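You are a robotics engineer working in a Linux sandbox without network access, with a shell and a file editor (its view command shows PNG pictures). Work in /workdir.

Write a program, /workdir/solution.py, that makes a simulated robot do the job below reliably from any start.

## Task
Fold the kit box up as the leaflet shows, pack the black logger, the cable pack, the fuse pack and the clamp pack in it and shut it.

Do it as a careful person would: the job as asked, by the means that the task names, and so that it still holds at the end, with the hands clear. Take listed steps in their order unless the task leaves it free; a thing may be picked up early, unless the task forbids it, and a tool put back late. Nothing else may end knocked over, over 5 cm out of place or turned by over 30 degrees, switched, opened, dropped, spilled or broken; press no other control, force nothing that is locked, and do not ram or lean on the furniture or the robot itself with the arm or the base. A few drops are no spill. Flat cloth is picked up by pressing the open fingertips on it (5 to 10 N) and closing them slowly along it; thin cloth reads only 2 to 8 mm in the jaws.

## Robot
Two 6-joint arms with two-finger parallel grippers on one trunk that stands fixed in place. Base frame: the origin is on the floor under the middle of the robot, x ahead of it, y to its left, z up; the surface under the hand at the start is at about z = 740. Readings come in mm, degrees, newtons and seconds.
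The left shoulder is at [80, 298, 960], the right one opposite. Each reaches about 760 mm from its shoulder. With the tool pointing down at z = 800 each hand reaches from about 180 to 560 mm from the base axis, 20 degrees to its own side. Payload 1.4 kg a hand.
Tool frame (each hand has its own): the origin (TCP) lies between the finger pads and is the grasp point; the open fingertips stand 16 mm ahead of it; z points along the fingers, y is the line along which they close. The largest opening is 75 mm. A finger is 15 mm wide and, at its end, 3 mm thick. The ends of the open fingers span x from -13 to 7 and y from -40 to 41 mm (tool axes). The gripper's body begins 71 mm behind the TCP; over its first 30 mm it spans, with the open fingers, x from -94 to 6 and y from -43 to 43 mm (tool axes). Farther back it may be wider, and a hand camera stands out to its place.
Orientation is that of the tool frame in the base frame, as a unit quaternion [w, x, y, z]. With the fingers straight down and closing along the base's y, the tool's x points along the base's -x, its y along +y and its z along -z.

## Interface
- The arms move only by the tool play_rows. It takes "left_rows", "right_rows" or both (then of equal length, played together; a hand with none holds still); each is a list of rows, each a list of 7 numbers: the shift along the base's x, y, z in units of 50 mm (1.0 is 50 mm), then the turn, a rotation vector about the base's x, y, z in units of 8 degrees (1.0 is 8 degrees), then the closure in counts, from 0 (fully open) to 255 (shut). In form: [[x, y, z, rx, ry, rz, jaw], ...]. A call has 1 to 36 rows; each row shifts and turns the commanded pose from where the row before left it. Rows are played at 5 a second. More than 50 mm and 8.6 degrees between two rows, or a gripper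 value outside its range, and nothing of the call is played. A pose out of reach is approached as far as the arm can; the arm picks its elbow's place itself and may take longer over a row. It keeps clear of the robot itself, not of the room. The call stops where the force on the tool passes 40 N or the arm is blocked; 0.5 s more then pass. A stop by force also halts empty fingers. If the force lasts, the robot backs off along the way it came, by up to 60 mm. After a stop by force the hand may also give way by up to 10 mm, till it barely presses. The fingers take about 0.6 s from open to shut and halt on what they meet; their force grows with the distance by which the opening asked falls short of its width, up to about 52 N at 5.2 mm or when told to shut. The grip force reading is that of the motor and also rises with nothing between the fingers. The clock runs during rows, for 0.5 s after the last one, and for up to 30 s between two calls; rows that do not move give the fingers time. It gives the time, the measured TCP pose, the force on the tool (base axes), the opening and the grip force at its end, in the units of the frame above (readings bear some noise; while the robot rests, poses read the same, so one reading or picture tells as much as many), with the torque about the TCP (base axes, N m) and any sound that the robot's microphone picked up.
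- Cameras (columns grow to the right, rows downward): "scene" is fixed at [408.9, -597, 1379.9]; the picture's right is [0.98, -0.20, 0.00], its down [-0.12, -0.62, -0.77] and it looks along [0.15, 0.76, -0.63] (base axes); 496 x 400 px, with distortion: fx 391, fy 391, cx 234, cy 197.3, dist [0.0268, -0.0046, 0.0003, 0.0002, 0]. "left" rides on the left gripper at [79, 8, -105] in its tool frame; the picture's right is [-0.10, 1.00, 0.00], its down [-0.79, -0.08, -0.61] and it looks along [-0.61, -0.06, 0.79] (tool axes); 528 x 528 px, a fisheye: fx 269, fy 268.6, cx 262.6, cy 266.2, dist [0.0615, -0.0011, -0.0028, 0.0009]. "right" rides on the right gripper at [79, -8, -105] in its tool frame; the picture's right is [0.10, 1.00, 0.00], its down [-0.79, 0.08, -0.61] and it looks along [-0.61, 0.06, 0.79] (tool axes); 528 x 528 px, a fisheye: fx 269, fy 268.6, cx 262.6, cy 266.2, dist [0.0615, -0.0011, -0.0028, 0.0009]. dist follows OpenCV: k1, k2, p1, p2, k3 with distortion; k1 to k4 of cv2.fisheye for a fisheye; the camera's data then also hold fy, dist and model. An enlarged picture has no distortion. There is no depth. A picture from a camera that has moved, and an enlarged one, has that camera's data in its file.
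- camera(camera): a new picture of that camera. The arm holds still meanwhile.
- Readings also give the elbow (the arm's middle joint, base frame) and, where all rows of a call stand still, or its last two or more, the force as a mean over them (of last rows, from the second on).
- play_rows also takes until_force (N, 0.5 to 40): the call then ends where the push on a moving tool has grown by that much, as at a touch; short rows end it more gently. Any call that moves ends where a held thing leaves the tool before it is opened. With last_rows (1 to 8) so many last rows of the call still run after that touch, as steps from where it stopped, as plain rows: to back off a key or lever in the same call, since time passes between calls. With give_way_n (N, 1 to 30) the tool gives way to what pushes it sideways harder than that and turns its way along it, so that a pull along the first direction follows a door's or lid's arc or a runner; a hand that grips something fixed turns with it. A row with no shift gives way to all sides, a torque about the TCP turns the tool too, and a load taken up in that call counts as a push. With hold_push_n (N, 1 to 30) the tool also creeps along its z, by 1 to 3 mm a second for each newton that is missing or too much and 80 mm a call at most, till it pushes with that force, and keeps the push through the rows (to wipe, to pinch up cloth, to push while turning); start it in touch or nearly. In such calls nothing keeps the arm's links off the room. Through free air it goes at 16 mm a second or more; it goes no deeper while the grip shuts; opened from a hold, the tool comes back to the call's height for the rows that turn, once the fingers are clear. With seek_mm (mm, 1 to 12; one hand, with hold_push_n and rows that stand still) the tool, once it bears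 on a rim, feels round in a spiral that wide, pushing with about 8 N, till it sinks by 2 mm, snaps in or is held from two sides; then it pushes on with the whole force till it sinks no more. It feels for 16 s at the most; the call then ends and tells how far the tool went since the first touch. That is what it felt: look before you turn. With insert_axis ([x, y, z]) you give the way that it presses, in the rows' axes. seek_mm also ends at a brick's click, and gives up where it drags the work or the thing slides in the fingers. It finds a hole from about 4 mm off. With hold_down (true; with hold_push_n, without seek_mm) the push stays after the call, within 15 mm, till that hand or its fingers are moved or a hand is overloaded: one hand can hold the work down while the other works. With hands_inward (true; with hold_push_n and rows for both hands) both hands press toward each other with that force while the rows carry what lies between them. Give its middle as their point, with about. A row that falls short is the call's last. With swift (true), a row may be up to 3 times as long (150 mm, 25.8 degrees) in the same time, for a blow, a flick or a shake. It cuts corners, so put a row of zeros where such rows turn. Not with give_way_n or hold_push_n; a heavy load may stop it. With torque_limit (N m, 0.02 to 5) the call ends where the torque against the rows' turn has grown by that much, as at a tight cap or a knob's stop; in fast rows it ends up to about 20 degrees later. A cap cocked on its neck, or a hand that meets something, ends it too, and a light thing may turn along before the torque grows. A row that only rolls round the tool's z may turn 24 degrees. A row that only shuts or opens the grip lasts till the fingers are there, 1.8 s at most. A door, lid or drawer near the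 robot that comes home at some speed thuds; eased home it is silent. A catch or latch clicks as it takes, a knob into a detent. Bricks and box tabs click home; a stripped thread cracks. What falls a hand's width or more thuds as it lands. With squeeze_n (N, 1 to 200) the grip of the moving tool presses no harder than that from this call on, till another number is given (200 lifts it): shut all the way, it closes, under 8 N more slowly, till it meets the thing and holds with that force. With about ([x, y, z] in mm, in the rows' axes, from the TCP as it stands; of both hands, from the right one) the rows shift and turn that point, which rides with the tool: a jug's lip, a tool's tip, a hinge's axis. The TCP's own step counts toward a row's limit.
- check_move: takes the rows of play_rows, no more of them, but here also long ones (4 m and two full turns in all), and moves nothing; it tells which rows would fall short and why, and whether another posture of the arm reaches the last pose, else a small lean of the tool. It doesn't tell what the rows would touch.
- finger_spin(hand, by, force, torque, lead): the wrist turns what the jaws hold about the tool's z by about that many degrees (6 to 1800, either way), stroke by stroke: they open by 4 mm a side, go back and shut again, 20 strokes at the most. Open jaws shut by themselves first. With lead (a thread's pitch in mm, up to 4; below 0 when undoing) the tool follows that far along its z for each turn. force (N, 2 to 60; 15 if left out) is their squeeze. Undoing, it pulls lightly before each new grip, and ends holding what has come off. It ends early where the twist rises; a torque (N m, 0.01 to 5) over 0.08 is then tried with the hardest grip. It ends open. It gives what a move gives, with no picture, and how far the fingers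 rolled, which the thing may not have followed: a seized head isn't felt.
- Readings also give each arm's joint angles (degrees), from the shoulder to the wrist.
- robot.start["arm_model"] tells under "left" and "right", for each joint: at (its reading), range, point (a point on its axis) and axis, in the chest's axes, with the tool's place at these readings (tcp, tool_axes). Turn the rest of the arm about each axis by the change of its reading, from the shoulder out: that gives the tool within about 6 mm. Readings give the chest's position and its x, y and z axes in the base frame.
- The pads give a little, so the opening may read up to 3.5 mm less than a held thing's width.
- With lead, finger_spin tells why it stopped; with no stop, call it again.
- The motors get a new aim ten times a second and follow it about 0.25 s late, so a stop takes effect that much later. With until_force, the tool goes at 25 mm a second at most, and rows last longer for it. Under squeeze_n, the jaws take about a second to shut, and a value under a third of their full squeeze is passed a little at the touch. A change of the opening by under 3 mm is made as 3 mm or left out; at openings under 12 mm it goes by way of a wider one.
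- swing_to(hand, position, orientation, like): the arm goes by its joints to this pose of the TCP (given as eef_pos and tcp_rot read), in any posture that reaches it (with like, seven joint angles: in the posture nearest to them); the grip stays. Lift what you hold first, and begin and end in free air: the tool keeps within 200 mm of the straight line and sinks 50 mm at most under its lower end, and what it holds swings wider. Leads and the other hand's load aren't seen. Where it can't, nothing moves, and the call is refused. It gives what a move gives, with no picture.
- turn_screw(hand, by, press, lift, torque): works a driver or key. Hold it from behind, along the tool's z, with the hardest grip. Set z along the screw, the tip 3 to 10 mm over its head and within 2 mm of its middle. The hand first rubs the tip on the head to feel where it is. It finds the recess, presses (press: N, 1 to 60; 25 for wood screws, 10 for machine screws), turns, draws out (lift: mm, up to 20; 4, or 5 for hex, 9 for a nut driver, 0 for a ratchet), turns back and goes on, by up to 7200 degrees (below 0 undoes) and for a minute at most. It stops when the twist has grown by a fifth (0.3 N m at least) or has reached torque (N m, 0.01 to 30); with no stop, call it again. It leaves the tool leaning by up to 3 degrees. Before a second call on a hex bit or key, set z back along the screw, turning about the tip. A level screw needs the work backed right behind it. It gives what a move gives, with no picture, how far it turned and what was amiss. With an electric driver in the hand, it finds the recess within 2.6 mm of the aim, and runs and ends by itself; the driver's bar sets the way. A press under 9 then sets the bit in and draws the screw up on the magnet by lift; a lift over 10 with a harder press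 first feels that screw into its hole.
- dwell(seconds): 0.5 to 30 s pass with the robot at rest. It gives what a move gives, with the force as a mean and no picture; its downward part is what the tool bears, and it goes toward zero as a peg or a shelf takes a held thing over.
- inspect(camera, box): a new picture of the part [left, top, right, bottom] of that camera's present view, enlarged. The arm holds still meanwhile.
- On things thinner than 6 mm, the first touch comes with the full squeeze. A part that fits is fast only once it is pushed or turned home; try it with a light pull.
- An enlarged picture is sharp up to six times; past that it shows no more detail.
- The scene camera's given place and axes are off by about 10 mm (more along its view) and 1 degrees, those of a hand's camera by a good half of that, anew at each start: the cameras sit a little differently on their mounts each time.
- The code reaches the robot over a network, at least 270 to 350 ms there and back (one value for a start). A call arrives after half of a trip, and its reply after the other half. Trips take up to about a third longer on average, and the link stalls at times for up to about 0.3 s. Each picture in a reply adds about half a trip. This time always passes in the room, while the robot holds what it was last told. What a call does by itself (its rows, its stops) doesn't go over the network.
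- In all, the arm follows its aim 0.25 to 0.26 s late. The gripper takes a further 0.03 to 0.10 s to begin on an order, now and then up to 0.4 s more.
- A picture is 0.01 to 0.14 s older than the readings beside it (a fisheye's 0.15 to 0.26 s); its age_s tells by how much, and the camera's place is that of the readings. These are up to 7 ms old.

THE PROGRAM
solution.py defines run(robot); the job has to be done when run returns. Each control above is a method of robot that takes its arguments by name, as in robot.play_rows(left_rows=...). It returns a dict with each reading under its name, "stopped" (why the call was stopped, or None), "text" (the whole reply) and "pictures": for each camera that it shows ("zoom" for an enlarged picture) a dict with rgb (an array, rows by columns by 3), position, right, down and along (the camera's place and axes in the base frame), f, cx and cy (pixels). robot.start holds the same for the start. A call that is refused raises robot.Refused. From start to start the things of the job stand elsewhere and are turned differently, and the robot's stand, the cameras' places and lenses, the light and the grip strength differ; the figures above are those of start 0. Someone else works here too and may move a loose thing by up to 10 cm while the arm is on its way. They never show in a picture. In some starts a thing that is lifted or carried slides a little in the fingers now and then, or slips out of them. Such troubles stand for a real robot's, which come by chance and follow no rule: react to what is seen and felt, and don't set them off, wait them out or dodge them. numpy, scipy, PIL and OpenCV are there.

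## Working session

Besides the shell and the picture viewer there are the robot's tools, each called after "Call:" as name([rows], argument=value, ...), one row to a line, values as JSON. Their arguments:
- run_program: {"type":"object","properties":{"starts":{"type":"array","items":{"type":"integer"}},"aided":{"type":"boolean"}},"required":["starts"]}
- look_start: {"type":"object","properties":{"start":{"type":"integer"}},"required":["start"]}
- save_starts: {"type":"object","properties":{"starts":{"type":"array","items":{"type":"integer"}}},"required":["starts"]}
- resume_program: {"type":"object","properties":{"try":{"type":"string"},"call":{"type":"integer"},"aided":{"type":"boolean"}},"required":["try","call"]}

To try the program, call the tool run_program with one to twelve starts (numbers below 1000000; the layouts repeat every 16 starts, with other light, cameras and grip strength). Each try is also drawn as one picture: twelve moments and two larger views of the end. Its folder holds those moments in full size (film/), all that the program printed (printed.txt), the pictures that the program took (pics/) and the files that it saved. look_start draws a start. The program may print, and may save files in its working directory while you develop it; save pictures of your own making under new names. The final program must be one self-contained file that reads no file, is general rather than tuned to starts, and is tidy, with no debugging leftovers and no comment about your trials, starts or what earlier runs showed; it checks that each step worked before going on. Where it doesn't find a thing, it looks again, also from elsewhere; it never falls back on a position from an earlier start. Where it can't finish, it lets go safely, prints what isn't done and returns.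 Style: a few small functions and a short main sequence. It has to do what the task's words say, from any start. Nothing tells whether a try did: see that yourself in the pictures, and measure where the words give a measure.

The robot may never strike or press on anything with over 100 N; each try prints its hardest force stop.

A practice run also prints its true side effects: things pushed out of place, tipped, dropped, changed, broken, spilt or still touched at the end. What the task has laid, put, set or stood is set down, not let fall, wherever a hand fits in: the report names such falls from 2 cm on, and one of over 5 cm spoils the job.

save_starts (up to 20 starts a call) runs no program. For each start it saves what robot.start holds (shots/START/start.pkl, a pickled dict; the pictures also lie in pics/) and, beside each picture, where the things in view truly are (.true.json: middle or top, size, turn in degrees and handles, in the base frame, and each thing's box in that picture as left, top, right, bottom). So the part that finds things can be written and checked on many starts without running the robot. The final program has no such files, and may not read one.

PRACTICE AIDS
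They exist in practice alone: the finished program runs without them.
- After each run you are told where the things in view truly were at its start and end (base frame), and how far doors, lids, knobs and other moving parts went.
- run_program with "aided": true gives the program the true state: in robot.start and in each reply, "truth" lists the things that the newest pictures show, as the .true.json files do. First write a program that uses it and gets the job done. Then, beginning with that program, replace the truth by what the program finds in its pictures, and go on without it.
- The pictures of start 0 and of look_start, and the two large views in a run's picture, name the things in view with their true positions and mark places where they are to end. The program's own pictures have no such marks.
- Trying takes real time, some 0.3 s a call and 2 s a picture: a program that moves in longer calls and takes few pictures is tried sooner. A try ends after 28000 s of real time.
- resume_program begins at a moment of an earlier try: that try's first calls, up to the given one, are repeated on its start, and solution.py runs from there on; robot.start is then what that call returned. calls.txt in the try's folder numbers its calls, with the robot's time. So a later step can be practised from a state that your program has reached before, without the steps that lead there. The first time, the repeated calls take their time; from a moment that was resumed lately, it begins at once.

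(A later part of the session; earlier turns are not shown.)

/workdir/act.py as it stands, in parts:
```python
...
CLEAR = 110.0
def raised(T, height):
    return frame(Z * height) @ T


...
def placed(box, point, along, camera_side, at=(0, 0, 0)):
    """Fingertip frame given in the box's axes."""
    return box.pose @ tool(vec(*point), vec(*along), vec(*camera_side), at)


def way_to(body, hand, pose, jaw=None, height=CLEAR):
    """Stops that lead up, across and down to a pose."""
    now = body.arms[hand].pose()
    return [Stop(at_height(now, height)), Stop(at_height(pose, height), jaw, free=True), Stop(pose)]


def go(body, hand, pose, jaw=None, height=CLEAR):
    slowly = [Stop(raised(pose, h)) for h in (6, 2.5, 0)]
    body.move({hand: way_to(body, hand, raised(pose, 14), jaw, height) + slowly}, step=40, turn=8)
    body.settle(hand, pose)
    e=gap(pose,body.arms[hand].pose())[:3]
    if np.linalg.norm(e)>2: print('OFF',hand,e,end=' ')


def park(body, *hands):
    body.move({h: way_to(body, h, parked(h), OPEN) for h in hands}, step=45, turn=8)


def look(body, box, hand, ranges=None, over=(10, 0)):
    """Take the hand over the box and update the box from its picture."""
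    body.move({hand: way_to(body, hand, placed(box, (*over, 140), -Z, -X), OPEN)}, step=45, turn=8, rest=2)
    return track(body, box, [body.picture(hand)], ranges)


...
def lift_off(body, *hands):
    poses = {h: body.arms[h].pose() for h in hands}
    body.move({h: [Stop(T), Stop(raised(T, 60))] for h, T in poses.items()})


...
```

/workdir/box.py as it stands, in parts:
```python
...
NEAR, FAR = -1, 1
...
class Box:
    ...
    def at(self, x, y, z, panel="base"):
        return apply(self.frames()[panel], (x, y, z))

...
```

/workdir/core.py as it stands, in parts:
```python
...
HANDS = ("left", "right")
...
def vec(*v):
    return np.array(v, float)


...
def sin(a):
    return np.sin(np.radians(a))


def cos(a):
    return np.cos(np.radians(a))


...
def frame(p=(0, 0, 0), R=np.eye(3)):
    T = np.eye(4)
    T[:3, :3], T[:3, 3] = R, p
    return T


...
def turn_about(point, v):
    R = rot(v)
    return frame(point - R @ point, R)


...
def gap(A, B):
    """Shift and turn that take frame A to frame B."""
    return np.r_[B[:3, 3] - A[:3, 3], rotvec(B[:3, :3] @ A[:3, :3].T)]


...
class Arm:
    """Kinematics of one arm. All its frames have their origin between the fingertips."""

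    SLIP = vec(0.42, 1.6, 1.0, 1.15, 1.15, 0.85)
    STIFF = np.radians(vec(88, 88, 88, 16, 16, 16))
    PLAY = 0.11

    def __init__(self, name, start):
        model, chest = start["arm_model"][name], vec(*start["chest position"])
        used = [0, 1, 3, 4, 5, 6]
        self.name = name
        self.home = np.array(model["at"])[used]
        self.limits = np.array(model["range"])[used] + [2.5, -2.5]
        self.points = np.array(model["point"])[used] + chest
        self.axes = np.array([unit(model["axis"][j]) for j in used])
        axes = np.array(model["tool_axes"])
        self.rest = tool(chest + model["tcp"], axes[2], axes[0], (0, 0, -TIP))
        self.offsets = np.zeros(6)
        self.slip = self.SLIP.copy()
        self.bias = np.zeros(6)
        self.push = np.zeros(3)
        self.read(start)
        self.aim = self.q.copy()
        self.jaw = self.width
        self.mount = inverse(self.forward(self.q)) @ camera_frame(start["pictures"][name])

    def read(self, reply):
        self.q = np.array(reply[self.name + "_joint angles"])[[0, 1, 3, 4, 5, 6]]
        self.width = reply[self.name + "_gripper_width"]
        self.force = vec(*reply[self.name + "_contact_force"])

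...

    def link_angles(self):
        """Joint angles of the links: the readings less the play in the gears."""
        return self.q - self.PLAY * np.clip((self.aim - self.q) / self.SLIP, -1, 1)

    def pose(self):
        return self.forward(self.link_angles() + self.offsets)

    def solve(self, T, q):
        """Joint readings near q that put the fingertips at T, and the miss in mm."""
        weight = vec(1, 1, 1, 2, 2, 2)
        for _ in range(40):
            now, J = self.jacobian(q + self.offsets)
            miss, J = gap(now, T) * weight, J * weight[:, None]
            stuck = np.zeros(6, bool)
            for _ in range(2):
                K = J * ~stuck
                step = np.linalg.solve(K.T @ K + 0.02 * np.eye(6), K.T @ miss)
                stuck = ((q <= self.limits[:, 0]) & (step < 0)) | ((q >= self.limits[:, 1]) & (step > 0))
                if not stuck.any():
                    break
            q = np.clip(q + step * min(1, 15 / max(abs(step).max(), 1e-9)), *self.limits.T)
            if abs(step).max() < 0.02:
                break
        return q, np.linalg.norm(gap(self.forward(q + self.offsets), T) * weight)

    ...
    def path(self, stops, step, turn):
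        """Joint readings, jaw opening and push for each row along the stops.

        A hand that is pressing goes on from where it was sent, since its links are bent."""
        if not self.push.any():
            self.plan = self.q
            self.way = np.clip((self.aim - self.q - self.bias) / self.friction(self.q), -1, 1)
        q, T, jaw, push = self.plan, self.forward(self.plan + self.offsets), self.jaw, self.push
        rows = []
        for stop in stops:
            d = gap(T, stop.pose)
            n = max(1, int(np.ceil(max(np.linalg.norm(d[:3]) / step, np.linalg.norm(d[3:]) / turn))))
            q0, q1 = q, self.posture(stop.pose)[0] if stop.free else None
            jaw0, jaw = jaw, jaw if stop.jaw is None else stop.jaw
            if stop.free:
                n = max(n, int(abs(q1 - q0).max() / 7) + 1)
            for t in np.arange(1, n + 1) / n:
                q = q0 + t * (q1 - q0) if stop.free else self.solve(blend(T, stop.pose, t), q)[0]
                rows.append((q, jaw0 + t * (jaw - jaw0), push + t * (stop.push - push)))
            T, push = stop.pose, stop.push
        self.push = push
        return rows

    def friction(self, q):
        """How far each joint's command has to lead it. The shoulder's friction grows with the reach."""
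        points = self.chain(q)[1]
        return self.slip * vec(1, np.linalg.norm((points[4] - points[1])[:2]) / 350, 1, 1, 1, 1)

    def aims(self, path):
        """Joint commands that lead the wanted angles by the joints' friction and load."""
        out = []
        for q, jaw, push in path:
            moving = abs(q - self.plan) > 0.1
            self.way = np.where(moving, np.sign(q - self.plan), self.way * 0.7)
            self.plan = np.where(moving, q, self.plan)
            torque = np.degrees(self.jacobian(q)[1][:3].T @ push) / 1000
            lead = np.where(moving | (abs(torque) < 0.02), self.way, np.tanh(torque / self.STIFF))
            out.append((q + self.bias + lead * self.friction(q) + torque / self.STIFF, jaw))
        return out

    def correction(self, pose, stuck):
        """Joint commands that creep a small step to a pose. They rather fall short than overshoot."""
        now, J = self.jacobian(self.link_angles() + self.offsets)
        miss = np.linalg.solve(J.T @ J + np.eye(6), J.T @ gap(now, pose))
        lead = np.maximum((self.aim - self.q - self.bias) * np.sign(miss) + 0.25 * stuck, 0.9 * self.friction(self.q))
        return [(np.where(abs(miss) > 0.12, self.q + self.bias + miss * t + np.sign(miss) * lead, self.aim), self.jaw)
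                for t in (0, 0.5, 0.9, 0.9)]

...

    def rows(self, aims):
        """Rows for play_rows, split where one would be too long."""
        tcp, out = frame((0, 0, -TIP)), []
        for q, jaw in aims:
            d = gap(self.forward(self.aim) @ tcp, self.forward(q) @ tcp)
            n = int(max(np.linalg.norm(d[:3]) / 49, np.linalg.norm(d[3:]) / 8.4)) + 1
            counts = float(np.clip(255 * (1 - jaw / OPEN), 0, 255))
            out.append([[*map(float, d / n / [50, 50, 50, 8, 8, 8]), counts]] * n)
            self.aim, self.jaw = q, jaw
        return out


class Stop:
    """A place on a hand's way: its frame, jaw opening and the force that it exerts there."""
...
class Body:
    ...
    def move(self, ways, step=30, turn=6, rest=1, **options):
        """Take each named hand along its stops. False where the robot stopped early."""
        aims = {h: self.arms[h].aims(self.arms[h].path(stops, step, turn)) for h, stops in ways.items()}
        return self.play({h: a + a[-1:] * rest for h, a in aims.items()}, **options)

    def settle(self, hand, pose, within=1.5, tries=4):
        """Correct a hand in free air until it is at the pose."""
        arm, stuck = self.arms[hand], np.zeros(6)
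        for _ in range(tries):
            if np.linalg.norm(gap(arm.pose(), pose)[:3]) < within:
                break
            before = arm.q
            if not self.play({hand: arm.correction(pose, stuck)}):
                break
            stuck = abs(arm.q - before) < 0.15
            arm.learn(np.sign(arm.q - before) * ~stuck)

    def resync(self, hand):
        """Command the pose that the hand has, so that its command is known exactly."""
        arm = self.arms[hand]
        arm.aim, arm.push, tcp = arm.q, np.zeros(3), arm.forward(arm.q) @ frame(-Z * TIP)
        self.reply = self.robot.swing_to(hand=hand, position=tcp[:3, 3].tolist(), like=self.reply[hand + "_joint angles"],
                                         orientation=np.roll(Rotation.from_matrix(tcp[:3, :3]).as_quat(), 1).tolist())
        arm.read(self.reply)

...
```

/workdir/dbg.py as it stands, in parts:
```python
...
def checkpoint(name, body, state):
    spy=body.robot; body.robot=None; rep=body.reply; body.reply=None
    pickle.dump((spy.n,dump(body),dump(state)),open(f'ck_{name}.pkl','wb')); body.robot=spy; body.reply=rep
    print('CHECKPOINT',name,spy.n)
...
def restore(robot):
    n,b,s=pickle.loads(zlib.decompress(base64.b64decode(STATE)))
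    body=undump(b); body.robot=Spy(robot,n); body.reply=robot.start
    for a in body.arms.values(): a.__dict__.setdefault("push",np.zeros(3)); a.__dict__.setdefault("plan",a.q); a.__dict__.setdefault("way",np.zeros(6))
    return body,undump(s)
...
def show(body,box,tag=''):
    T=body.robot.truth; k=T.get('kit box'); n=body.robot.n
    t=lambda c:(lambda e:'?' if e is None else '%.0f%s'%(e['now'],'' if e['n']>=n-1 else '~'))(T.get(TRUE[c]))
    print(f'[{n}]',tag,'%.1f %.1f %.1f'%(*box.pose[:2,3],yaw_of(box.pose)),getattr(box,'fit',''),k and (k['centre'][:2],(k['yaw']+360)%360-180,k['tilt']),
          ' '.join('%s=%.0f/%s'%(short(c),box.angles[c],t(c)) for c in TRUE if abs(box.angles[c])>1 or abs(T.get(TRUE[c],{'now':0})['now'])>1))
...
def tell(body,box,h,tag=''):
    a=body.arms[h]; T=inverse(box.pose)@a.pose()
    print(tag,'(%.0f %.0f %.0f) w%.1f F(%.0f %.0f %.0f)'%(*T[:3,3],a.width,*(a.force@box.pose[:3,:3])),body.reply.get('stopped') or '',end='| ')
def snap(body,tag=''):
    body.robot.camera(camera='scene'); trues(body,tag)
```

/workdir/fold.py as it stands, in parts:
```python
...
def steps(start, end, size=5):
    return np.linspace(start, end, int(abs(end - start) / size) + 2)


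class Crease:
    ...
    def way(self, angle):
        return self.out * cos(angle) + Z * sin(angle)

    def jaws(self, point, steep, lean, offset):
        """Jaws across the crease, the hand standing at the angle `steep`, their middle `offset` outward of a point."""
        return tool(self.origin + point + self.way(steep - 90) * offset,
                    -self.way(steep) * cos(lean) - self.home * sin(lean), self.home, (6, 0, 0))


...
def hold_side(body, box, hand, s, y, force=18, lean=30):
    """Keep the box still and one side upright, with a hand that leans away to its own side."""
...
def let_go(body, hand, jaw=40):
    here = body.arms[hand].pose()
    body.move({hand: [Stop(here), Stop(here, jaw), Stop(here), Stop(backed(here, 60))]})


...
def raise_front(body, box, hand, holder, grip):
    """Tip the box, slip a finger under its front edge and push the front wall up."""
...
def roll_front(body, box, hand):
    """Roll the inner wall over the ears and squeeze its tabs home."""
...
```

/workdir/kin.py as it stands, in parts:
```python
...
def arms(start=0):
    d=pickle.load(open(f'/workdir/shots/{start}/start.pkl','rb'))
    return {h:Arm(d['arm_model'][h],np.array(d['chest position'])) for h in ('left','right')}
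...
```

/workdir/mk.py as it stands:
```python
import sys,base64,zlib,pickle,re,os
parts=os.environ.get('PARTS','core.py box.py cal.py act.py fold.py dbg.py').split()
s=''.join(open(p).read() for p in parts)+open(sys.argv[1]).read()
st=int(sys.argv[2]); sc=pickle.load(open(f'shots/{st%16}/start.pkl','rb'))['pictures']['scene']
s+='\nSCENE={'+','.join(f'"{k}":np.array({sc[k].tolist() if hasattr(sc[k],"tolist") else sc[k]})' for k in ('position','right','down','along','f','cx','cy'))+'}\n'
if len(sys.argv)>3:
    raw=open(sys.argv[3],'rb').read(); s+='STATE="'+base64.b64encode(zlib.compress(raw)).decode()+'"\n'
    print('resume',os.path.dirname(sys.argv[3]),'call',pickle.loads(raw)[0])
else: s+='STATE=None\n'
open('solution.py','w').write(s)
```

Call:
run_program(starts=[13])

```text
start 13: the program ran to its end; ended at 179 s after 55 calls; force stops 0; side effects: none; picture: runs/060_start13/film.png
truly, at the start (base frame, mm): kit box middle [443.0, 120.0, 741.0], turned -173.0 degrees; black logger middle [343.0, -296.0, 749.0], turned 59.0 degrees; kit box inside top [443.0, 119.0, 743.0], turned -173.0 degrees; cable pack middle [537.0, -328.0, 749.0], turned 2.0 degrees; fuse pack middle [352.0, 429.0, 748.0], turned 20.0 degrees; clamp pack middle [482.0, 400.0, 749.0], turned -171.0 degrees; kit box right front ear middle [315.0, 218.0, 741.0], turned to -0.0 degrees (shut 90.0, open 0.0); kit box right side middle [328.0, 107.0, 741.0], turned to 0.0 degrees (shut 90.0, open 0.0); kit box right back ear middle [341.0, -3.0, 741.0], turned to 0.0 degrees (shut 90.0, open 0.0); kit box right lid wing middle [364.0, -111.0, 741.0], turned to 0.0 degrees (shut 90.0, open 0.0); kit box front wall middle [430.0, 231.0, 741.0], turned to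 -0.0 degrees (shut 90.0, open 0.0); kit box wall top middle [427.0, 258.0, 741.0], turned to -0.0 degrees (shut 90.0, open 0.0); kit box inner wall middle [423.0, 286.0, 741.0], turned to -0.0 degrees (shut 90.0, open 0.0); kit box back wall middle [456.0, 10.0, 741.0], turned to -0.0 degrees (shut 90.0, open 0.0); kit box lid middle [468.0, -96.0, 741.0], turned to 0.0 degrees (shut 90.0, open 0.0); kit box lid flap middle [480.0, -196.0, 741.0], turned to 0.0 degrees (shut 90.0, open 0.0)
truly, at the end (base frame, mm): kit box middle [443.0, 120.0, 741.0], turned -173.0 degrees; black logger middle [343.0, -296.0, 749.0], turned 59.0 degrees; kit box inside top [443.0, 119.0, 743.0], turned -173.0 degrees; cable pack middle [537.0, -328.0, 749.0], turned 2.0 degrees; fuse pack middle [352.0, 429.0, 748.0], turned 20.0 degrees; clamp pack middle [482.0, 400.0, 749.0], turned -171.0 degrees; kit box right front ear middle [315.0, 218.0, 741.0], turned to -0.0 degrees (shut 90.0, open 0.0); kit box inner wall middle [423.0, 286.0, 741.0], turned to -0.0 degrees (shut 90.0, open 0.0); kit box wall top middle [427.0, 258.0, 741.0], turned to -0.0 degrees (shut 90.0, open 0.0); kit box front wall middle [430.0, 231.0, 741.0], turned to -0.0 degrees (shut 90.0, open 0.0); kit box right lid wing middle [364.0, -111.0, 741.0], turned to 0.0 degrees (shut 90.0, open 0.0); kit box right side middle [328.0, 107.0, 741.0], turned to 0.0 degrees (shut 90.0, open 0.0); kit box lid flap middle [480.0, -196.0, 741.0], turned to 0.0 degrees (shut 90.0, open 0.0); kit box lid middle [468.0, -96.0, 741.0], turned to 0.0 degrees (shut 90.0, open 0.0); kit box left front ear middle [545.0, 245.0, 741.0], turned to -0.0 degrees (shut 90.0, open 0.0); kit box right back ear middle [341.0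, -3.0, 741.0], turned to 0.0 degrees (shut 90.0, open 0.0)
truly, parts that move: kit box right front ear turns from 90 (shut) to 0 (open) degrees: -0 at the start, -0 to -0 on the way, -0 at the end; kit box right side turns from 90 (shut) to 0 (open) degrees: 0 at the start, 0 to 0 on the way, 0 at the end; kit box right back ear turns from 90 (shut) to 0 (open) degrees: 0 at the start, 0 to 0 on the way, 0 at the end; kit box right lid wing turns from 90 (shut) to 0 (open) degrees: 0 at the start, 0 to 0 on the way, 0 at the end; kit box front wall turns from 90 (shut) to 0 (open) degrees: -0 at the start, -0 to -0 on the way, -0 at the end; kit box wall top turns from 90 (shut) to 0 (open) degrees: -0 at the start, -0 to -0 on the way, -0 at the end; kit box inner wall turns from 90 (shut) to 0 (open) degrees: -0 at the start, -0 to -0 on the way, -0 at the end; kit box back wall turns from 90 (shut) to 0 (open) degrees: -0 at the start, -0 to -0 on the way, -0 at the end
[ 23  15 100  60  88   0] mid  0.07 -0.25 -0.10 -0.07  0.10  0.05 half  0.60  1.65  0.85  1.20  1.25  1.05 |  0.55  1.65  1.15  1.05  1.15  0.75
[ 23  35  85  52  78 -70] mid  0.00 -0.40  0.12 -0.20 -0.07 -0.07 half  0.60  1.85  0.90  1.00  1.20  0.85 |  0.60  1.95  1.25  1.20  1.15  1.00
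[ 23  55  45  55  60 -70] mid -0.08 -0.70  0.70 -0.38 -0.12 -0.05 half  0.50  1.90  0.05  0.90  1.20  0.80 |  0.45  1.90  0.25  0.65  1.25  0.60
[23 60 35 55 90  0] mid -0.02 -0.68  0.55 -0.52 -0.12 -0.05 half  0.55  1.95 -0.60  1.05  1.20  0.85 |  0.50  1.90  0.40  0.70  1.35  0.75
[ 23  18 130  10 110  60] mid  0.03 -0.28 -0.02 -0.18  0.17  0.00 half  0.50  1.45  0.75  1.30  1.20  0.85 |  0.55  1.50  1.00  1.25  1.35  0.85
[ 23  15 100  60  88   0] mid -0.08 -0.20 -0.05 -0.12  0.08 -0.12 half  0.35  1.35  0.80  1.30  0.95  0.70 |  0.40  1.45  1.40  1.25  1.10  0.75
[ 23  35  85  52  78 -70] mid -0.12 -0.25 -0.10  0.05 -0.15 -0.15 half  0.50  1.70  0.95  1.05  0.95  1.00 |  0.35  1.80  1.25  1.35  0.95  0.70
[ 23  55  45  55  60 -70] mid -0.03 -0.72  0.55 -0.40 -0.10 -0.05 half  0.35  2.05  0.40  1.10  0.90  0.70 |  0.40  2.20  1.20  1.40  1.10  0.70
[23 60 35 55 90  0] mid -0.05 -0.53  0.12 -0.23 -0.05 -0.18 half  0.55  2.10  0.20  1.40  1.05  0.95 |  0.35  2.15  0.55  1.55  1.05  0.80
[ 23  18 130  10 110  60] mid -0.05 -0.25 -0.05 -0.25  0.07 -0.02 half  0.40  1.35  0.75  1.40  1.00  0.95 |  0.40  1.35  1.15  1.30  1.05  0.60
```

```bash
cd /workdir; python3 - <<'E'
s=open('core.py').read()
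def cut(s,a,b): i=s.index(a); j=s.index(b,i); return s[:i]+s[j:]
s=cut(s,'    def correction','    def rows')
s=cut(s,'    def settle','    def resync')
s=s.replace("    SLIP = vec(0.42, 1.6, 1.0, 1.15, 1.15, 0.85)\n","    SLIP = vec(0.47, 0.6, 1.0, 1.2, 1.05, 0.8)\n    SAG = vec(0, 0.3, 0, 0.1, 0, 0)\n")
s=s.replace("        self.slip = self.SLIP.copy()\n        self.bias = np.zeros(6)\n","")
s=s.replace("np.clip((self.aim - self.q) / self.SLIP, -1, 1)","self.lead()")
s=s.replace("np.clip((self.aim - self.q - self.bias) / self.friction(self.q), -1, 1)","self.lead()")
s=s.replace("self.slip * vec(1, np.linalg.norm((points[4] - points[1])[:2]) / 350, 1, 1, 1, 1)","self.SLIP + vec(0, np.linalg.norm((points[4] - points[1])[:2]) / 330, 0, 0, 0, 0)")
s=s.replace("q + self.bias + lead","q - self.SAG + lead")
s=s.replace('''    def link_angles''','''    def lead(self):
        """How much of each joint's friction its command takes up, and which way."""
        return np.clip((self.aim + self.SAG - self.q) / self.friction(self.q), -1, 1)

    def link_angles''')
open('core.py','w').write(s)
s=open('act.py').read()
i=s.index('def go('); j=s.index('def park')
s=s[:i]+'''def go(body, hand, pose, jaw=None, height=CLEAR):
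    """Come down to a pose from above, and once more with the miss allowed for if it was large."""
    aim, stops = pose, way_to(body, hand, raised(pose, 16), jaw, height)
    for _ in range(3):
        body.move({hand: stops + [Stop(raised(aim, h)) for h in (8, 4, 1.5, 0)]}, step=40, turn=8)
        miss = gap(body.arms[hand].pose(), pose)[:3]
        if np.linalg.norm(miss) > 2.5 or VERBOSE: print('OFF', -miss, end=' ')
        if np.linalg.norm(miss) < 2.5:
            break
        aim = frame(miss.clip(-5, 5) * 0.8) @ aim
        stops = [Stop(raised(aim, 16))] * 2


VERBOSE=0
'''+s[j:]
open('act.py','w').write(s)
E
cat > e33.py <<'E'
VERBOSE=1
def run(robot):
    body,box=restore(robot); L,R=body.arms['left'],body.arms['right']
    for h in HANDS: body.resync(h)
    for p,c,al in (((91,115,75),Y,-Z),((100,30,75),Y,-Z),((40,0,20),-X,-Z),((-110,30,70),Y,(0,-.2,-1)),((0,200,10),-X,(0,-.6,-1)),((0,50,70),-X,-Z),((-90,120,70),Y,-Z),((110,110,65),-X,(.2,0,-1))):
        go(body,'left',placed(box,p,al,c),44); park(body,'left'); print()
    for p,c,al in (((91,-115,75),-Y,-Z),((-91,-115,75),-Y,-Z),((0,-250,20),-X,-Z),((-90,0,70),-Y,(0,.6,-1)),((100,-300,60),-Y,(0,1,-1))):
        go(body,'right',placed(box,p,al,c),44); park(body,'right'); print()
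E
python3 mk.py e33.py 13 runs/058_start13/ck_ears.pkl
```

```text
resume runs/058_start13 call 208
```

Call:
resume_program(try="058_start13", call=208, aided=true)

```text
start 13: the program ran to its end; ended at 684 s after 37 calls; force stops 0; side effects: none; picture: runs/061_start13/film.png
truly, at the start (base frame, mm): kit box middle [443.0, 120.0, 741.0], turned -173.0 degrees; black logger middle [343.0, -296.0, 749.0], turned 59.0 degrees; kit box inside top [443.0, 119.0, 743.0], turned -173.0 degrees; cable pack middle [537.0, -328.0, 749.0], turned 2.0 degrees; fuse pack middle [352.0, 429.0, 748.0], turned 20.0 degrees; clamp pack middle [482.0, 400.0, 749.0], turned -171.0 degrees; kit box right front ear middle [315.0, 218.0, 741.0], turned to -0.0 degrees (shut 90.0, open 0.0); kit box right side middle [328.0, 107.0, 741.0], turned to 0.0 degrees (shut 90.0, open 0.0); kit box right back ear middle [341.0, -3.0, 741.0], turned to 0.0 degrees (shut 90.0, open 0.0); kit box right lid wing middle [364.0, -111.0, 741.0], turned to 0.0 degrees (shut 90.0, open 0.0); kit box front wall middle [430.0, 231.0, 741.0], turned to -0.0 degrees (shut 90.0, open 0.0); kit box wall top middle [427.0, 258.0, 741.0], turned to -0.0 degrees (shut 90.0, open 0.0); kit box inner wall middle [423.0, 286.0, 741.0], turned to -0.0 degrees (shut 90.0, open 0.0); kit box back wall middle [456.0, 10.0, 741.0], turned to -0.0 degrees (shut 90.0, open 0.0); kit box lid middle [468.0, -96.0, 741.0], turned to 0.0 degrees (shut 90.0, open 0.0); kit box lid flap middle [480.0, -196.0, 741.0], turned to 0.0 degrees (shut 90.0, open 0.0)
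truly, at the end (base frame, mm): kit box middle [403.0, 94.0, 741.0], turned 174.0 degrees; black logger middle [343.0, -296.0, 749.0], turned 59.0 degrees; kit box inside top [402.0, 93.0, 743.0], turned 174.0 degrees; cable pack middle [537.0, -328.0, 749.0], turned 2.0 degrees; fuse pack middle [352.0, 429.0, 748.0], turned 20.0 degrees; clamp pack middle [482.0, 400.0, 749.0], turned -171.0 degrees; kit box right front ear middle [342.0, 190.0, 772.0], turned to 78.5 degrees (shut 90.0, open 0.0); kit box lid flap middle [371.0, -223.0, 742.0], turned to 0.2 degrees (shut 90.0, open 0.0); kit box inner wall middle [419.0, 260.0, 742.0], turned to 1.0 degrees (shut 90.0, open 0.0); kit box wall top middle [416.0, 233.0, 742.0], turned to 0.1 degrees (shut 90.0, open 0.0); kit box right side middle [306.0, 104.0, 765.0], turned to 76.0 degrees (shut 90.0, open 0.0); kit box front wall middle [413.0, 205.0, 742.0], turned to 0.1 degrees (shut 90.0, open 0.0); kit box right lid wing middle [275.0, -115.0, 742.0], turned to 0.3 degrees (shut 90.0, open 0.0); kit box left front ear middle [475.0, 177.0, 768.0], turned to 77.1 degrees (shut 90.0, open 0.0); kit box lid middle [381.0, -122.0, 741.0], turned to 0.0 degrees (shut 90.0, open 0.0); kit box right back ear middle [322.0, 12.0, 772.0], turned to 75.2 degrees (shut 90.0, open 0.0)
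truly, parts that move: kit box right front ear turns from 90 (shut) to 0 (open) degrees: -0 at the start, -0 to 78.5 on the way, 78.5 at the end; kit box right side turns from 90 (shut) to 0 (open) degrees: 0 at the start, 0 to 76 on the way, 76 at the end; kit box right back ear turns from 90 (shut) to 0 (open) degrees: 0 at the start, 0 to 75.2 on the way, 75.2 at the end; kit box right lid wing turns from 90 (shut) to 0 (open) degrees: 0 at the start, 0 to 0.3 on the way, 0.3 at the end; kit box front wall turns from 90 (shut) to 0 (open) degrees: -0 at the start, -0 to 0.1 on the way, 0.1 at the end; kit box wall top turns from 90 (shut) to 0 (open) degrees: -0 at the start, -0 to 0.1 on the way, 0.1 at the end; kit box inner wall turns from 90 (shut) to 0 (open) degrees: -0 at the start, -0 to 1 on the way, 1 at the end; kit box back wall turns from 90 (shut) to 0 (open) degrees: -0 at the start, -0 to -0 on the way, -0 at the end
OFF [ 0.7  0.9 -0.5] 
OFF [-0.5  0.2 -1.7] 
OFF [-3.5 -1.7 -1.9] OFF [-1.3  0.5 -0.3] 
OFF [1.3 1.8 0.1] 
OFF [-2.6  1.5  3.1] OFF [2.6 0.5 3.3] OFF [-1.2  0.9  3.2] 
OFF [-1.1 -0.3  0.2] 
OFF [-0.1  0.6  0.7] 
OFF [0.9 0.4 0.9] 
OFF [-6.1  3.3 -4.4] OFF [-1.1 -4.6  1.5] OFF [ 0.1 -2.1 -4.9] 
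OFF [-2.6  2.1 -0.5] OFF [-0.2 -2.3 -0.6] 
OFF [-2.9  0.5 -1.2] OFF [-0.1 -1.2 -1.1] 
OFF [-2.9  1.7  0.9] OFF [-0.4 -2.4 -1.6] OFF [2.4 0.2 0.3] 
OFF [ 0.4 -0.2 -0.8]
```

```bash
cd /workdir; sed -i 's/    for _ in range(3):\n        body.move({hand: stops/X/; s/if np.linalg.norm(miss) < 2.5:/if np.linalg.norm(miss) < 3.5:/; s/> 2.5 or VERBOSE/> 3.5 or VERBOSE/' act.py; python3 - <<'E'
s=open('act.py').read()
s=s.replace("for _ in range(3):\n        body.move({hand: stops","for _ in range(2):\n        body.move({hand: stops")
open('act.py','w').write(s)
E
cat > e34.py <<'E'
def run(robot):
    body,box=restore(robot); L,R=body.arms['left'],body.arms['right']
    for h in HANDS: body.resync(h)
    grip=hold_side(body,box,'right',NEAR,-25); tell(body,box,'right','hold')
    box.angles['side',NEAR]=90
    look(body,box,'left',over=(10,130)); show(body,box)
    raise_front(body,box,'left','right',grip)
    if body.robot.truth['front wall']['now']<20: return
    box.angles.update(front=42,inner=10,top=5)
    look(body,box,'left',over=(10,130)); show(body,box)
    checkpoint('raised',body,box)
    roll_front(body,box,'left')
    tell(body,box,'right','hold')
    park(body,'left'); let_go(body,'right'); park(body,'right')
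    box.angles.update(front=90,top=90,inner=90)
    for s in (1,-1): box.angles.update({('side',s):90,('front ear',s):90})
    look(body,box,'left'); show(body,box)
    checkpoint('front',body,box)
E
python3 mk.py e34.py 13 runs/058_start13/ck_ears.pkl
```

```text
resume runs/058_start13 call 208
```

Call:
resume_program(try="058_start13", call=208, aided=true)

```text
start 13: the program ran to its end; ended at 628 s after 39 calls; force stops 0; side effects: none; picture: runs/062_start13/film.png
truly, at the start (base frame, mm): kit box middle [443.0, 120.0, 741.0], turned -173.0 degrees; black logger middle [343.0, -296.0, 749.0], turned 59.0 degrees; kit box inside top [443.0, 119.0, 743.0], turned -173.0 degrees; cable pack middle [537.0, -328.0, 749.0], turned 2.0 degrees; fuse pack middle [352.0, 429.0, 748.0], turned 20.0 degrees; clamp pack middle [482.0, 400.0, 749.0], turned -171.0 degrees; kit box right front ear middle [315.0, 218.0, 741.0], turned to -0.0 degrees (shut 90.0, open 0.0); kit box right side middle [328.0, 107.0, 741.0], turned to 0.0 degrees (shut 90.0, open 0.0); kit box right back ear middle [341.0, -3.0, 741.0], turned to 0.0 degrees (shut 90.0, open 0.0); kit box right lid wing middle [364.0, -111.0, 741.0], turned to 0.0 degrees (shut 90.0, open 0.0); kit box front wall middle [430.0, 231.0, 741.0], turned to -0.0 degrees (shut 90.0, open 0.0); kit box wall top middle [427.0, 258.0, 741.0], turned to -0.0 degrees (shut 90.0, open 0.0); kit box inner wall middle [423.0, 286.0, 741.0], turned to -0.0 degrees (shut 90.0, open 0.0); kit box back wall middle [456.0, 10.0, 741.0], turned to -0.0 degrees (shut 90.0, open 0.0); kit box lid middle [468.0, -96.0, 741.0], turned to 0.0 degrees (shut 90.0, open 0.0); kit box lid flap middle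 [480.0, -196.0, 741.0], turned to 0.0 degrees (shut 90.0, open 0.0)
truly, at the end (base frame, mm): kit box middle [407.0, 91.0, 741.0], turned 174.0 degrees; black logger middle [343.0, -296.0, 749.0], turned 59.0 degrees; kit box inside top [407.0, 89.0, 743.0], turned 174.0 degrees; cable pack middle [537.0, -328.0, 749.0], turned 2.0 degrees; fuse pack middle [352.0, 429.0, 748.0], turned 20.0 degrees; clamp pack middle [482.0, 400.0, 749.0], turned -171.0 degrees; kit box wall top middle [416.0, 174.0, 792.0], turned to 69.8 degrees (shut 90.0, open 0.0); kit box inner wall middle [416.0, 170.0, 769.0], turned to 108.3 degrees (shut 90.0, open 0.0); kit box left side middle [498.0, 81.0, 766.0], turned to 89.8 degrees (shut 90.0, open 0.0); kit box front wall middle [416.0, 177.0, 766.0], turned to 89.8 degrees (shut 90.0, open 0.0); kit box right side middle [316.0, 101.0, 766.0], turned to 89.7 degrees (shut 90.0, open 0.0); kit box left back ear middle [462.0, -6.0, 766.0], turned to 75.2 degrees (shut 90.0, open 0.0); kit box right front ear middle [354.0, 181.0, 766.0], turned to 89.6 degrees (shut 90.0, open 0.0); kit box right back ear middle [332.0, 8.0, 766.0], turned to 75.1 degrees (shut 90.0, open 0.0); kit box back wall middle [395.0, -20.0, 742.0], turned to 0.0 degrees (shut 90.0, open 0.0); kit box lid flap middle [372.0, -226.0, 742.0], turned to 0.1 degrees (shut 90.0, open 0.0)
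truly, parts that move: kit box right front ear turns from 90 (shut) to 0 (open) degrees: -0 at the start, -0 to 90.2 on the way, 89.6 at the end; kit box right side turns from 90 (shut) to 0 (open) degrees: 0 at the start, 0 to 90.5 on the way, 89.7 at the end; kit box right back ear turns from 90 (shut) to 0 (open) degrees: 0 at the start, 0 to 75.2 on the way, 75.1 at the end; kit box right lid wing turns from 90 (shut) to 0 (open) degrees: 0 at the start, 0 to 0.3 on the way, 0.3 at the end; kit box front wall turns from 90 (shut) to 0 (open) degrees: -0 at the start, -0 to 90.6 on the way, 89.8 at the end; kit box wall top turns from 90 (shut) to 0 (open) degrees: -0 at the start, -0 to 97.1 on the way, 69.8 at the end; kit box inner wall turns from 90 (shut) to 0 (open) degrees: -0 at the start, -0 to 110.1 on the way, 108.3 at the end; kit box back wall turns from 90 (shut) to 0 (open) degrees: -0 at the start, -0.2 to 1.6 on the way, 0 at the end
OFF [-3.5  1.3  0.4] hold (-91 -24 12) w2.1 F(-2 -4 1) | [215]  399.8 101.8 -5.1 (128, 196) ([404.0, 96.0], -6.0, 0) s-=90/90 fe-=81/78 be-=77/75 s+=87/86~ fe+=78/77 be+=77/75
[217]  ([402.0, 92.0, 755.0], -5.0, 5) back=1 s-=86 fe-=78 be-=75 s+=86~ fe+=77 be+=75
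OFF [-1.2  4.  -3. ] at (-0 184 24) w69.0 F(-0 1 1) | in (-1 149 24) w69.0 F(2 1 -2) | [221]  ([402.0, 93.0, 755.0], -5.0, 5) back=2 s-=86 fe-=78 be-=75 s+=86~ fe+=77 be+=75
[223]  ([403.0, 91.0, 741.0], -6.0, 0) front=9 top=5 inner=4 s-=90 fe-=78 be-=75 s+=86~ fe+=77 be+=75
up (1 62 112) w69.2 F(4 2 -1) | [225]  ([403.0, 91.0, 741.0], -6.0, 0) front=79 top=7 inner=6 s-=90 fe-=89 be-=75 s+=81 fe+=87 be+=75
[227]  ([403.0, 91.0, 741.0], -6.0, 0) front=38 top=1 inner=1 s-=90 fe-=86 be-=75 s+=81~ fe+=77 be+=75
[229]  399.9 97.1 -5.5 (100, 191) ([403.0, 91.0], -6.0, 0) front=37/38 top=1/1 inner=7/1 s-=90/90 fe-=81/86 be-=77/75 s+=81/81~ fe+=78/77 be+=77/75
CHECKPOINT raised 229
at (-0 170 62) w0.0 F(-0 1 2) | up (0 70 88) w0.0 F(-5 5 0) | [232]  ([403.0, 91.0, 741.0], -6.0, 0) front=91 top=14 inner=12 s-=90 fe-=90 be-=75 s+=79 fe+=92 be+=75
over (0 69 42) w54.5 F(-1 0 3) | [234]  ([403.0, 91.0, 741.0], -6.0, 0) front=87 top=89 inner=19 s-=90 fe-=90 be-=75 s+=89 fe+=91 be+=75
half (0 73 26) w47.5 F(1 -1 6) | [236]  ([403.0, 91.0, 741.0], -6.0, 0) front=88 top=97 inner=32 s-=90 fe-=90 be-=75 s+=90 fe+=90 be+=75
down (-3 72 4) w39.1 F(1 -2 4) | [238]  ([403.0, 91.0, 741.0], -6.0, 0) front=88 top=97 inner=49 s-=90 fe-=90 be-=75 s+=90 fe+=90 be+=75
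sq (-4 84 6) w8.5 F(2 -2 -5) | [240]  ([404.0, 91.0, 742.0], -6.0, 0) front=90 top=70 inner=110 s-=90 fe-=90 be-=75 s+=90 fe+=90 be+=75
[242]  ([404.0, 91.0, 741.0], -6.0, 0) front=90 top=70 inner=108 s-=90 fe-=90 be-=75 s+=90 fe+=90 be+=75
hold (-95 -29 8) w2.1 F(-1 -1 22) | [247]  404.2 95.7 -5.6 (173, 214) ([407.0, 91.0], -6.0, 0) front=88/90 top=88/70 inner=90/108 s-=89/90 fe-=90/90 be-=77/75 s+=90/90 fe+=90/90 be+=77/75
CHECKPOINT front 247
```

```bash
cd /workdir
cat >> fold.py <<'E'


def seat_front(body, box, hand):
    """Press on the top of the front wall."""
    pose = placed(box, (0, 83, 53), -Z, Y)
    go(body, hand, raised(pose, 10), 70)
    for force in (10, 20, 30):
        body.move({hand: [Stop(pose), Stop(pose, push=-Z * force)]}, step=4, rest=2); tell(body,box,hand,'seat'); snap(body)
    lift_off(body, hand)


def hold_front(body, box, hand, force=15):
    """Take the double front wall between the jaws."""
    pose = placed(box, (0, 83, 20), -Z, -X)
    go(body, hand, pose, 40)
    body.move({hand: [Stop(pose, 0)]}, rest=5, squeeze_n=30)
    return Stop(pose, push=-Z * force)


def raise_lid(body, box, hand, holder, grip, top=95):
    """Tip the box, slip a finger under the flap and push the back wall and the lid up."""
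    def stop(angle, radius=235, force=1.5):
        tilt = np.interp(angle, (0, 60, 100), (40, 35, 10))
        point = vec(0, -86.5 - radius * cos(angle), 5 + radius * sin(angle))
        return Stop(placed(box, point, (0, sin(tilt), -cos(tilt)), -X, (0, -35, 0)), 70, box.way(0, sin(angle), cos(angle)) * force)

    def tipped(angle):
        return turn_about(box.at(0, 88, 0), box.way(-angle, 0, 0)) @ grip.pose

    body.move({holder: [Stop(tipped(a)) for a in (0, 2, 4, 5.5)]}); snap(body)
    go(body, hand, stop(0, 278, 0).pose, 70); tell(body,box,hand,'at')
    body.move({hand: [stop(0, r, 0) for r in (260, 245, 237)]}); tell(body,box,hand,'in'); snap(body)
    body.move({holder: [Stop(tipped(a), push=grip.push * k) for a, k in ((3, 0), (1.5, 0.2), (0, 0.5), (0, 1))],
               hand: [stop(a, 237) for a in (0, 1, 2, 3)]}); snap(body)
    body.move({hand: [stop(a) for a in steps(5, top, 5)]}); tell(body,box,hand,'up'); snap(body)
    body.move({hand: [stop(a, 240, 0) for a in steps(top, 35, 8)] + [stop(30, 290, 0)]}); snap(body)
E
cat > e35.py <<'E'
def run(robot):
    body,box=restore(robot); L,R=body.arms['left'],body.arms['right']
    seat_front(body,box,'left')
    look(body,box,'left'); show(body,box); park(body,'left')
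    checkpoint('seated',body,box)
    grip=hold_front(body,box,'left'); tell(body,box,'left','hold')
    raise_lid(body,box,'right','left',grip)
    park(body,'right'); let_go(body,'left')
    box.angles.update(back=30,lid=15)
    look(body,box,'left',{'back':(10,50),'lid':(0,45)},over=(10,20)); show(body,box); park(body,'left')
    checkpoint('lid',body,box)
E
python3 mk.py e35.py 13 runs/062_start13/ck_front.pkl
```

```text
resume runs/062_start13 call 247
```

Call:
resume_program(try="062_start13", call=247, aided=true)

```text
start 13: the program ran to its end; ended at 691 s after 30 calls; force stops 0; side effects: none; picture: runs/063_start13/film.png
truly, at the start (base frame, mm): kit box middle [443.0, 120.0, 741.0], turned -173.0 degrees; black logger middle [343.0, -296.0, 749.0], turned 59.0 degrees; kit box inside top [443.0, 119.0, 743.0], turned -173.0 degrees; cable pack middle [537.0, -328.0, 749.0], turned 2.0 degrees; fuse pack middle [352.0, 429.0, 748.0], turned 20.0 degrees; clamp pack middle [482.0, 400.0, 749.0], turned -171.0 degrees; kit box right front ear middle [315.0, 218.0, 741.0], turned to -0.0 degrees (shut 90.0, open 0.0); kit box right side middle [328.0, 107.0, 741.0], turned to 0.0 degrees (shut 90.0, open 0.0); kit box right back ear middle [341.0, -3.0, 741.0], turned to 0.0 degrees (shut 90.0, open 0.0); kit box right lid wing middle [364.0, -111.0, 741.0], turned to 0.0 degrees (shut 90.0, open 0.0); kit box front wall middle [430.0, 231.0, 741.0], turned to -0.0 degrees (shut 90.0, open 0.0); kit box wall top middle [427.0, 258.0, 741.0], turned to -0.0 degrees (shut 90.0, open 0.0); kit box inner wall middle [423.0, 286.0, 741.0], turned to -0.0 degrees (shut 90.0, open 0.0); kit box back wall middle [456.0,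 10.0, 741.0], turned to -0.0 degrees (shut 90.0, open 0.0); kit box lid middle [468.0, -96.0, 741.0], turned to 0.0 degrees (shut 90.0, open 0.0); kit box lid flap middle [480.0, -196.0, 741.0], turned to 0.0 degrees (shut 90.0, open 0.0)
truly, at the end (base frame, mm): kit box middle [419.0, 104.0, 742.0], turned 171.0 degrees; black logger middle [354.0, -251.0, 749.0], turned 55.0 degrees; kit box inside top [419.0, 102.0, 743.0], turned 171.0 degrees; cable pack middle [537.0, -328.0, 749.0], turned 2.0 degrees; fuse pack middle [352.0, 429.0, 748.0], turned 20.0 degrees; clamp pack middle [482.0, 400.0, 749.0], turned -171.0 degrees; kit box lid flap middle [369.0, -198.0, 810.0], turned to 1.2 degrees (shut 90.0, open 0.0); kit box right front ear middle [368.0, 200.0, 769.0], turned to 82.1 degrees (shut 90.0, open 0.0); kit box inner wall middle [434.0, 195.0, 794.0], turned to 60.0 degrees (shut 90.0, open 0.0); kit box wall top middle [438.0, 218.0, 784.0], turned to 51.0 degrees (shut 90.0, open 0.0); kit box right side middle [326.0, 119.0, 766.0], turned to 83.1 degrees (shut 90.0, open 0.0); kit box front wall middle [436.0, 204.0, 761.0], turned to 52.1 degrees (shut 90.0, open 0.0); kit box right lid wing middle [279.0, -91.0, 773.0], turned to 0.3 degrees (shut 90.0, open 0.0); kit box lid middle [384.0, -105.0, 772.0], turned to 21.8 degrees (shut 90.0, open 0.0); kit box left front ear middle [496.0, 178.0, 768.0], turned to 84.6 degrees (shut 90.0, open 0.0); kit box left lid wing middle [489.0, -125.0, 773.0], turned to 0.7 degrees (shut 90.0, open 0.0)
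truly, parts that move: kit box right front ear turns from 90 (shut) to 0 (open) degrees: -0 at the start, -0 to 90.2 on the way, 82.1 at the end; kit box right side turns from 90 (shut) to 0 (open) degrees: 0 at the start, 0 to 90.5 on the way, 83.1 at the end; kit box right back ear turns from 90 (shut) to 0 (open) degrees: 0 at the start, 0 to 75.2 on the way, 74.8 at the end; kit box right lid wing turns from 90 (shut) to 0 (open) degrees: 0 at the start, 0 to 0.3 on the way, 0.3 at the end; kit box front wall turns from 90 (shut) to 0 (open) degrees: -0 at the start, -0 to 90.6 on the way, 52.1 at the end; kit box wall top turns from 90 (shut) to 0 (open) degrees: -0 at the start, -0 to 97.1 on the way, 51 at the end; kit box inner wall turns from 90 (shut) to 0 (open) degrees: -0 at the start, -0 to 110.1 on the way, 60 at the end; kit box back wall turns from 90 (shut) to 0 (open) degrees: -0 at the start, -1.6 to 1.6 on the way, -0.9 at the end
seat (-2 81 55) w71.8 F(-2 -0 13) | [250]  ([407.0, 91.0, 741.0], -6.0, 0) front=90 top=70 inner=108 s-=90 fe-=90 be-=75 s+=90 fe+=90 be+=75
seat (-3 82 53) w71.7 F(-2 -2 23) | [252]  ([407.0, 91.0, 742.0], -6.0, 0) front=90 top=70 inner=108 s-=89 fe-=90 be-=75 s+=90 fe+=90 be+=75
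seat (-6 82 48) w71.7 F(-2 -3 28) | [254]  ([407.0, 91.0, 742.0], -6.0, 0) front=90 top=71 inner=107 s-=89 fe-=90 be-=75 s+=90 fe+=90 be+=75
[257]  403.2 94.4 -5.8 (164, 204) ([407.0, 91.0], -6.0, 0) front=88/90 top=87/70 inner=90/107 s-=89/89 fe-=90/90 be-=77/75 s+=90/90 fe+=90/90 be+=78/75
CHECKPOINT seated 258
hold (-1 84 20) w9.0 F(-3 1 -0) | [262]  ([406.0, 93.0, 748.0], -7.0, 4) front=90 top=70 inner=110 back=-2 s-=88 fe-=90 be-=75 s+=90 fe+=90 be+=75
OFF [-7.7  4.3 13.5] OFF [-1.   1.3 13.6] at (-1 -336 41) w68.3 F(-2 -3 11) | in (-3 -294 42) w68.6 F(2 -3 4) | [266]  ([406.0, 93.0, 749.0], -7.0, 5) front=90 top=70 inner=110 back=-2~ s-=88 fe-=90 be-=75~ s+=90 fe+=90 be+=75~
[268]  ([406.0, 93.0, 742.0], -7.0, 0) front=90 top=71 inner=109 back=-2~ lid=4 s-=88 fe-=90 be-=75~ s+=90 fe+=90 be+=75~
up (1 -20 245) w68.7 F(2 0 2) | [270]  ([406.0, 93.0, 742.0], -7.0, 0) front=90 top=72 inner=108 back=-1 lid=4~ s-=88 fe-=90 be-=75 s+=88 fe+=90 be+=76
[272]  ([406.0, 93.0, 742.0], -7.0, 0) front=90 top=72 inner=108 back=-1~ lid=4~ flap=1 s-=88 fe-=90 be-=75 s+=88 fe+=90 be+=76
[276]  403.2 94.4 -5.8 (79, 192) ([419.0, 104.0], -9.0, 0) front=88/52 top=87/51 inner=90/60 back=30/-1~ lid=15/4~ flap=0/1 s-=89/83 fe-=90/82 be-=77/75 s+=90/86 fe+=90/85 be+=78/75
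CHECKPOINT lid 277
```

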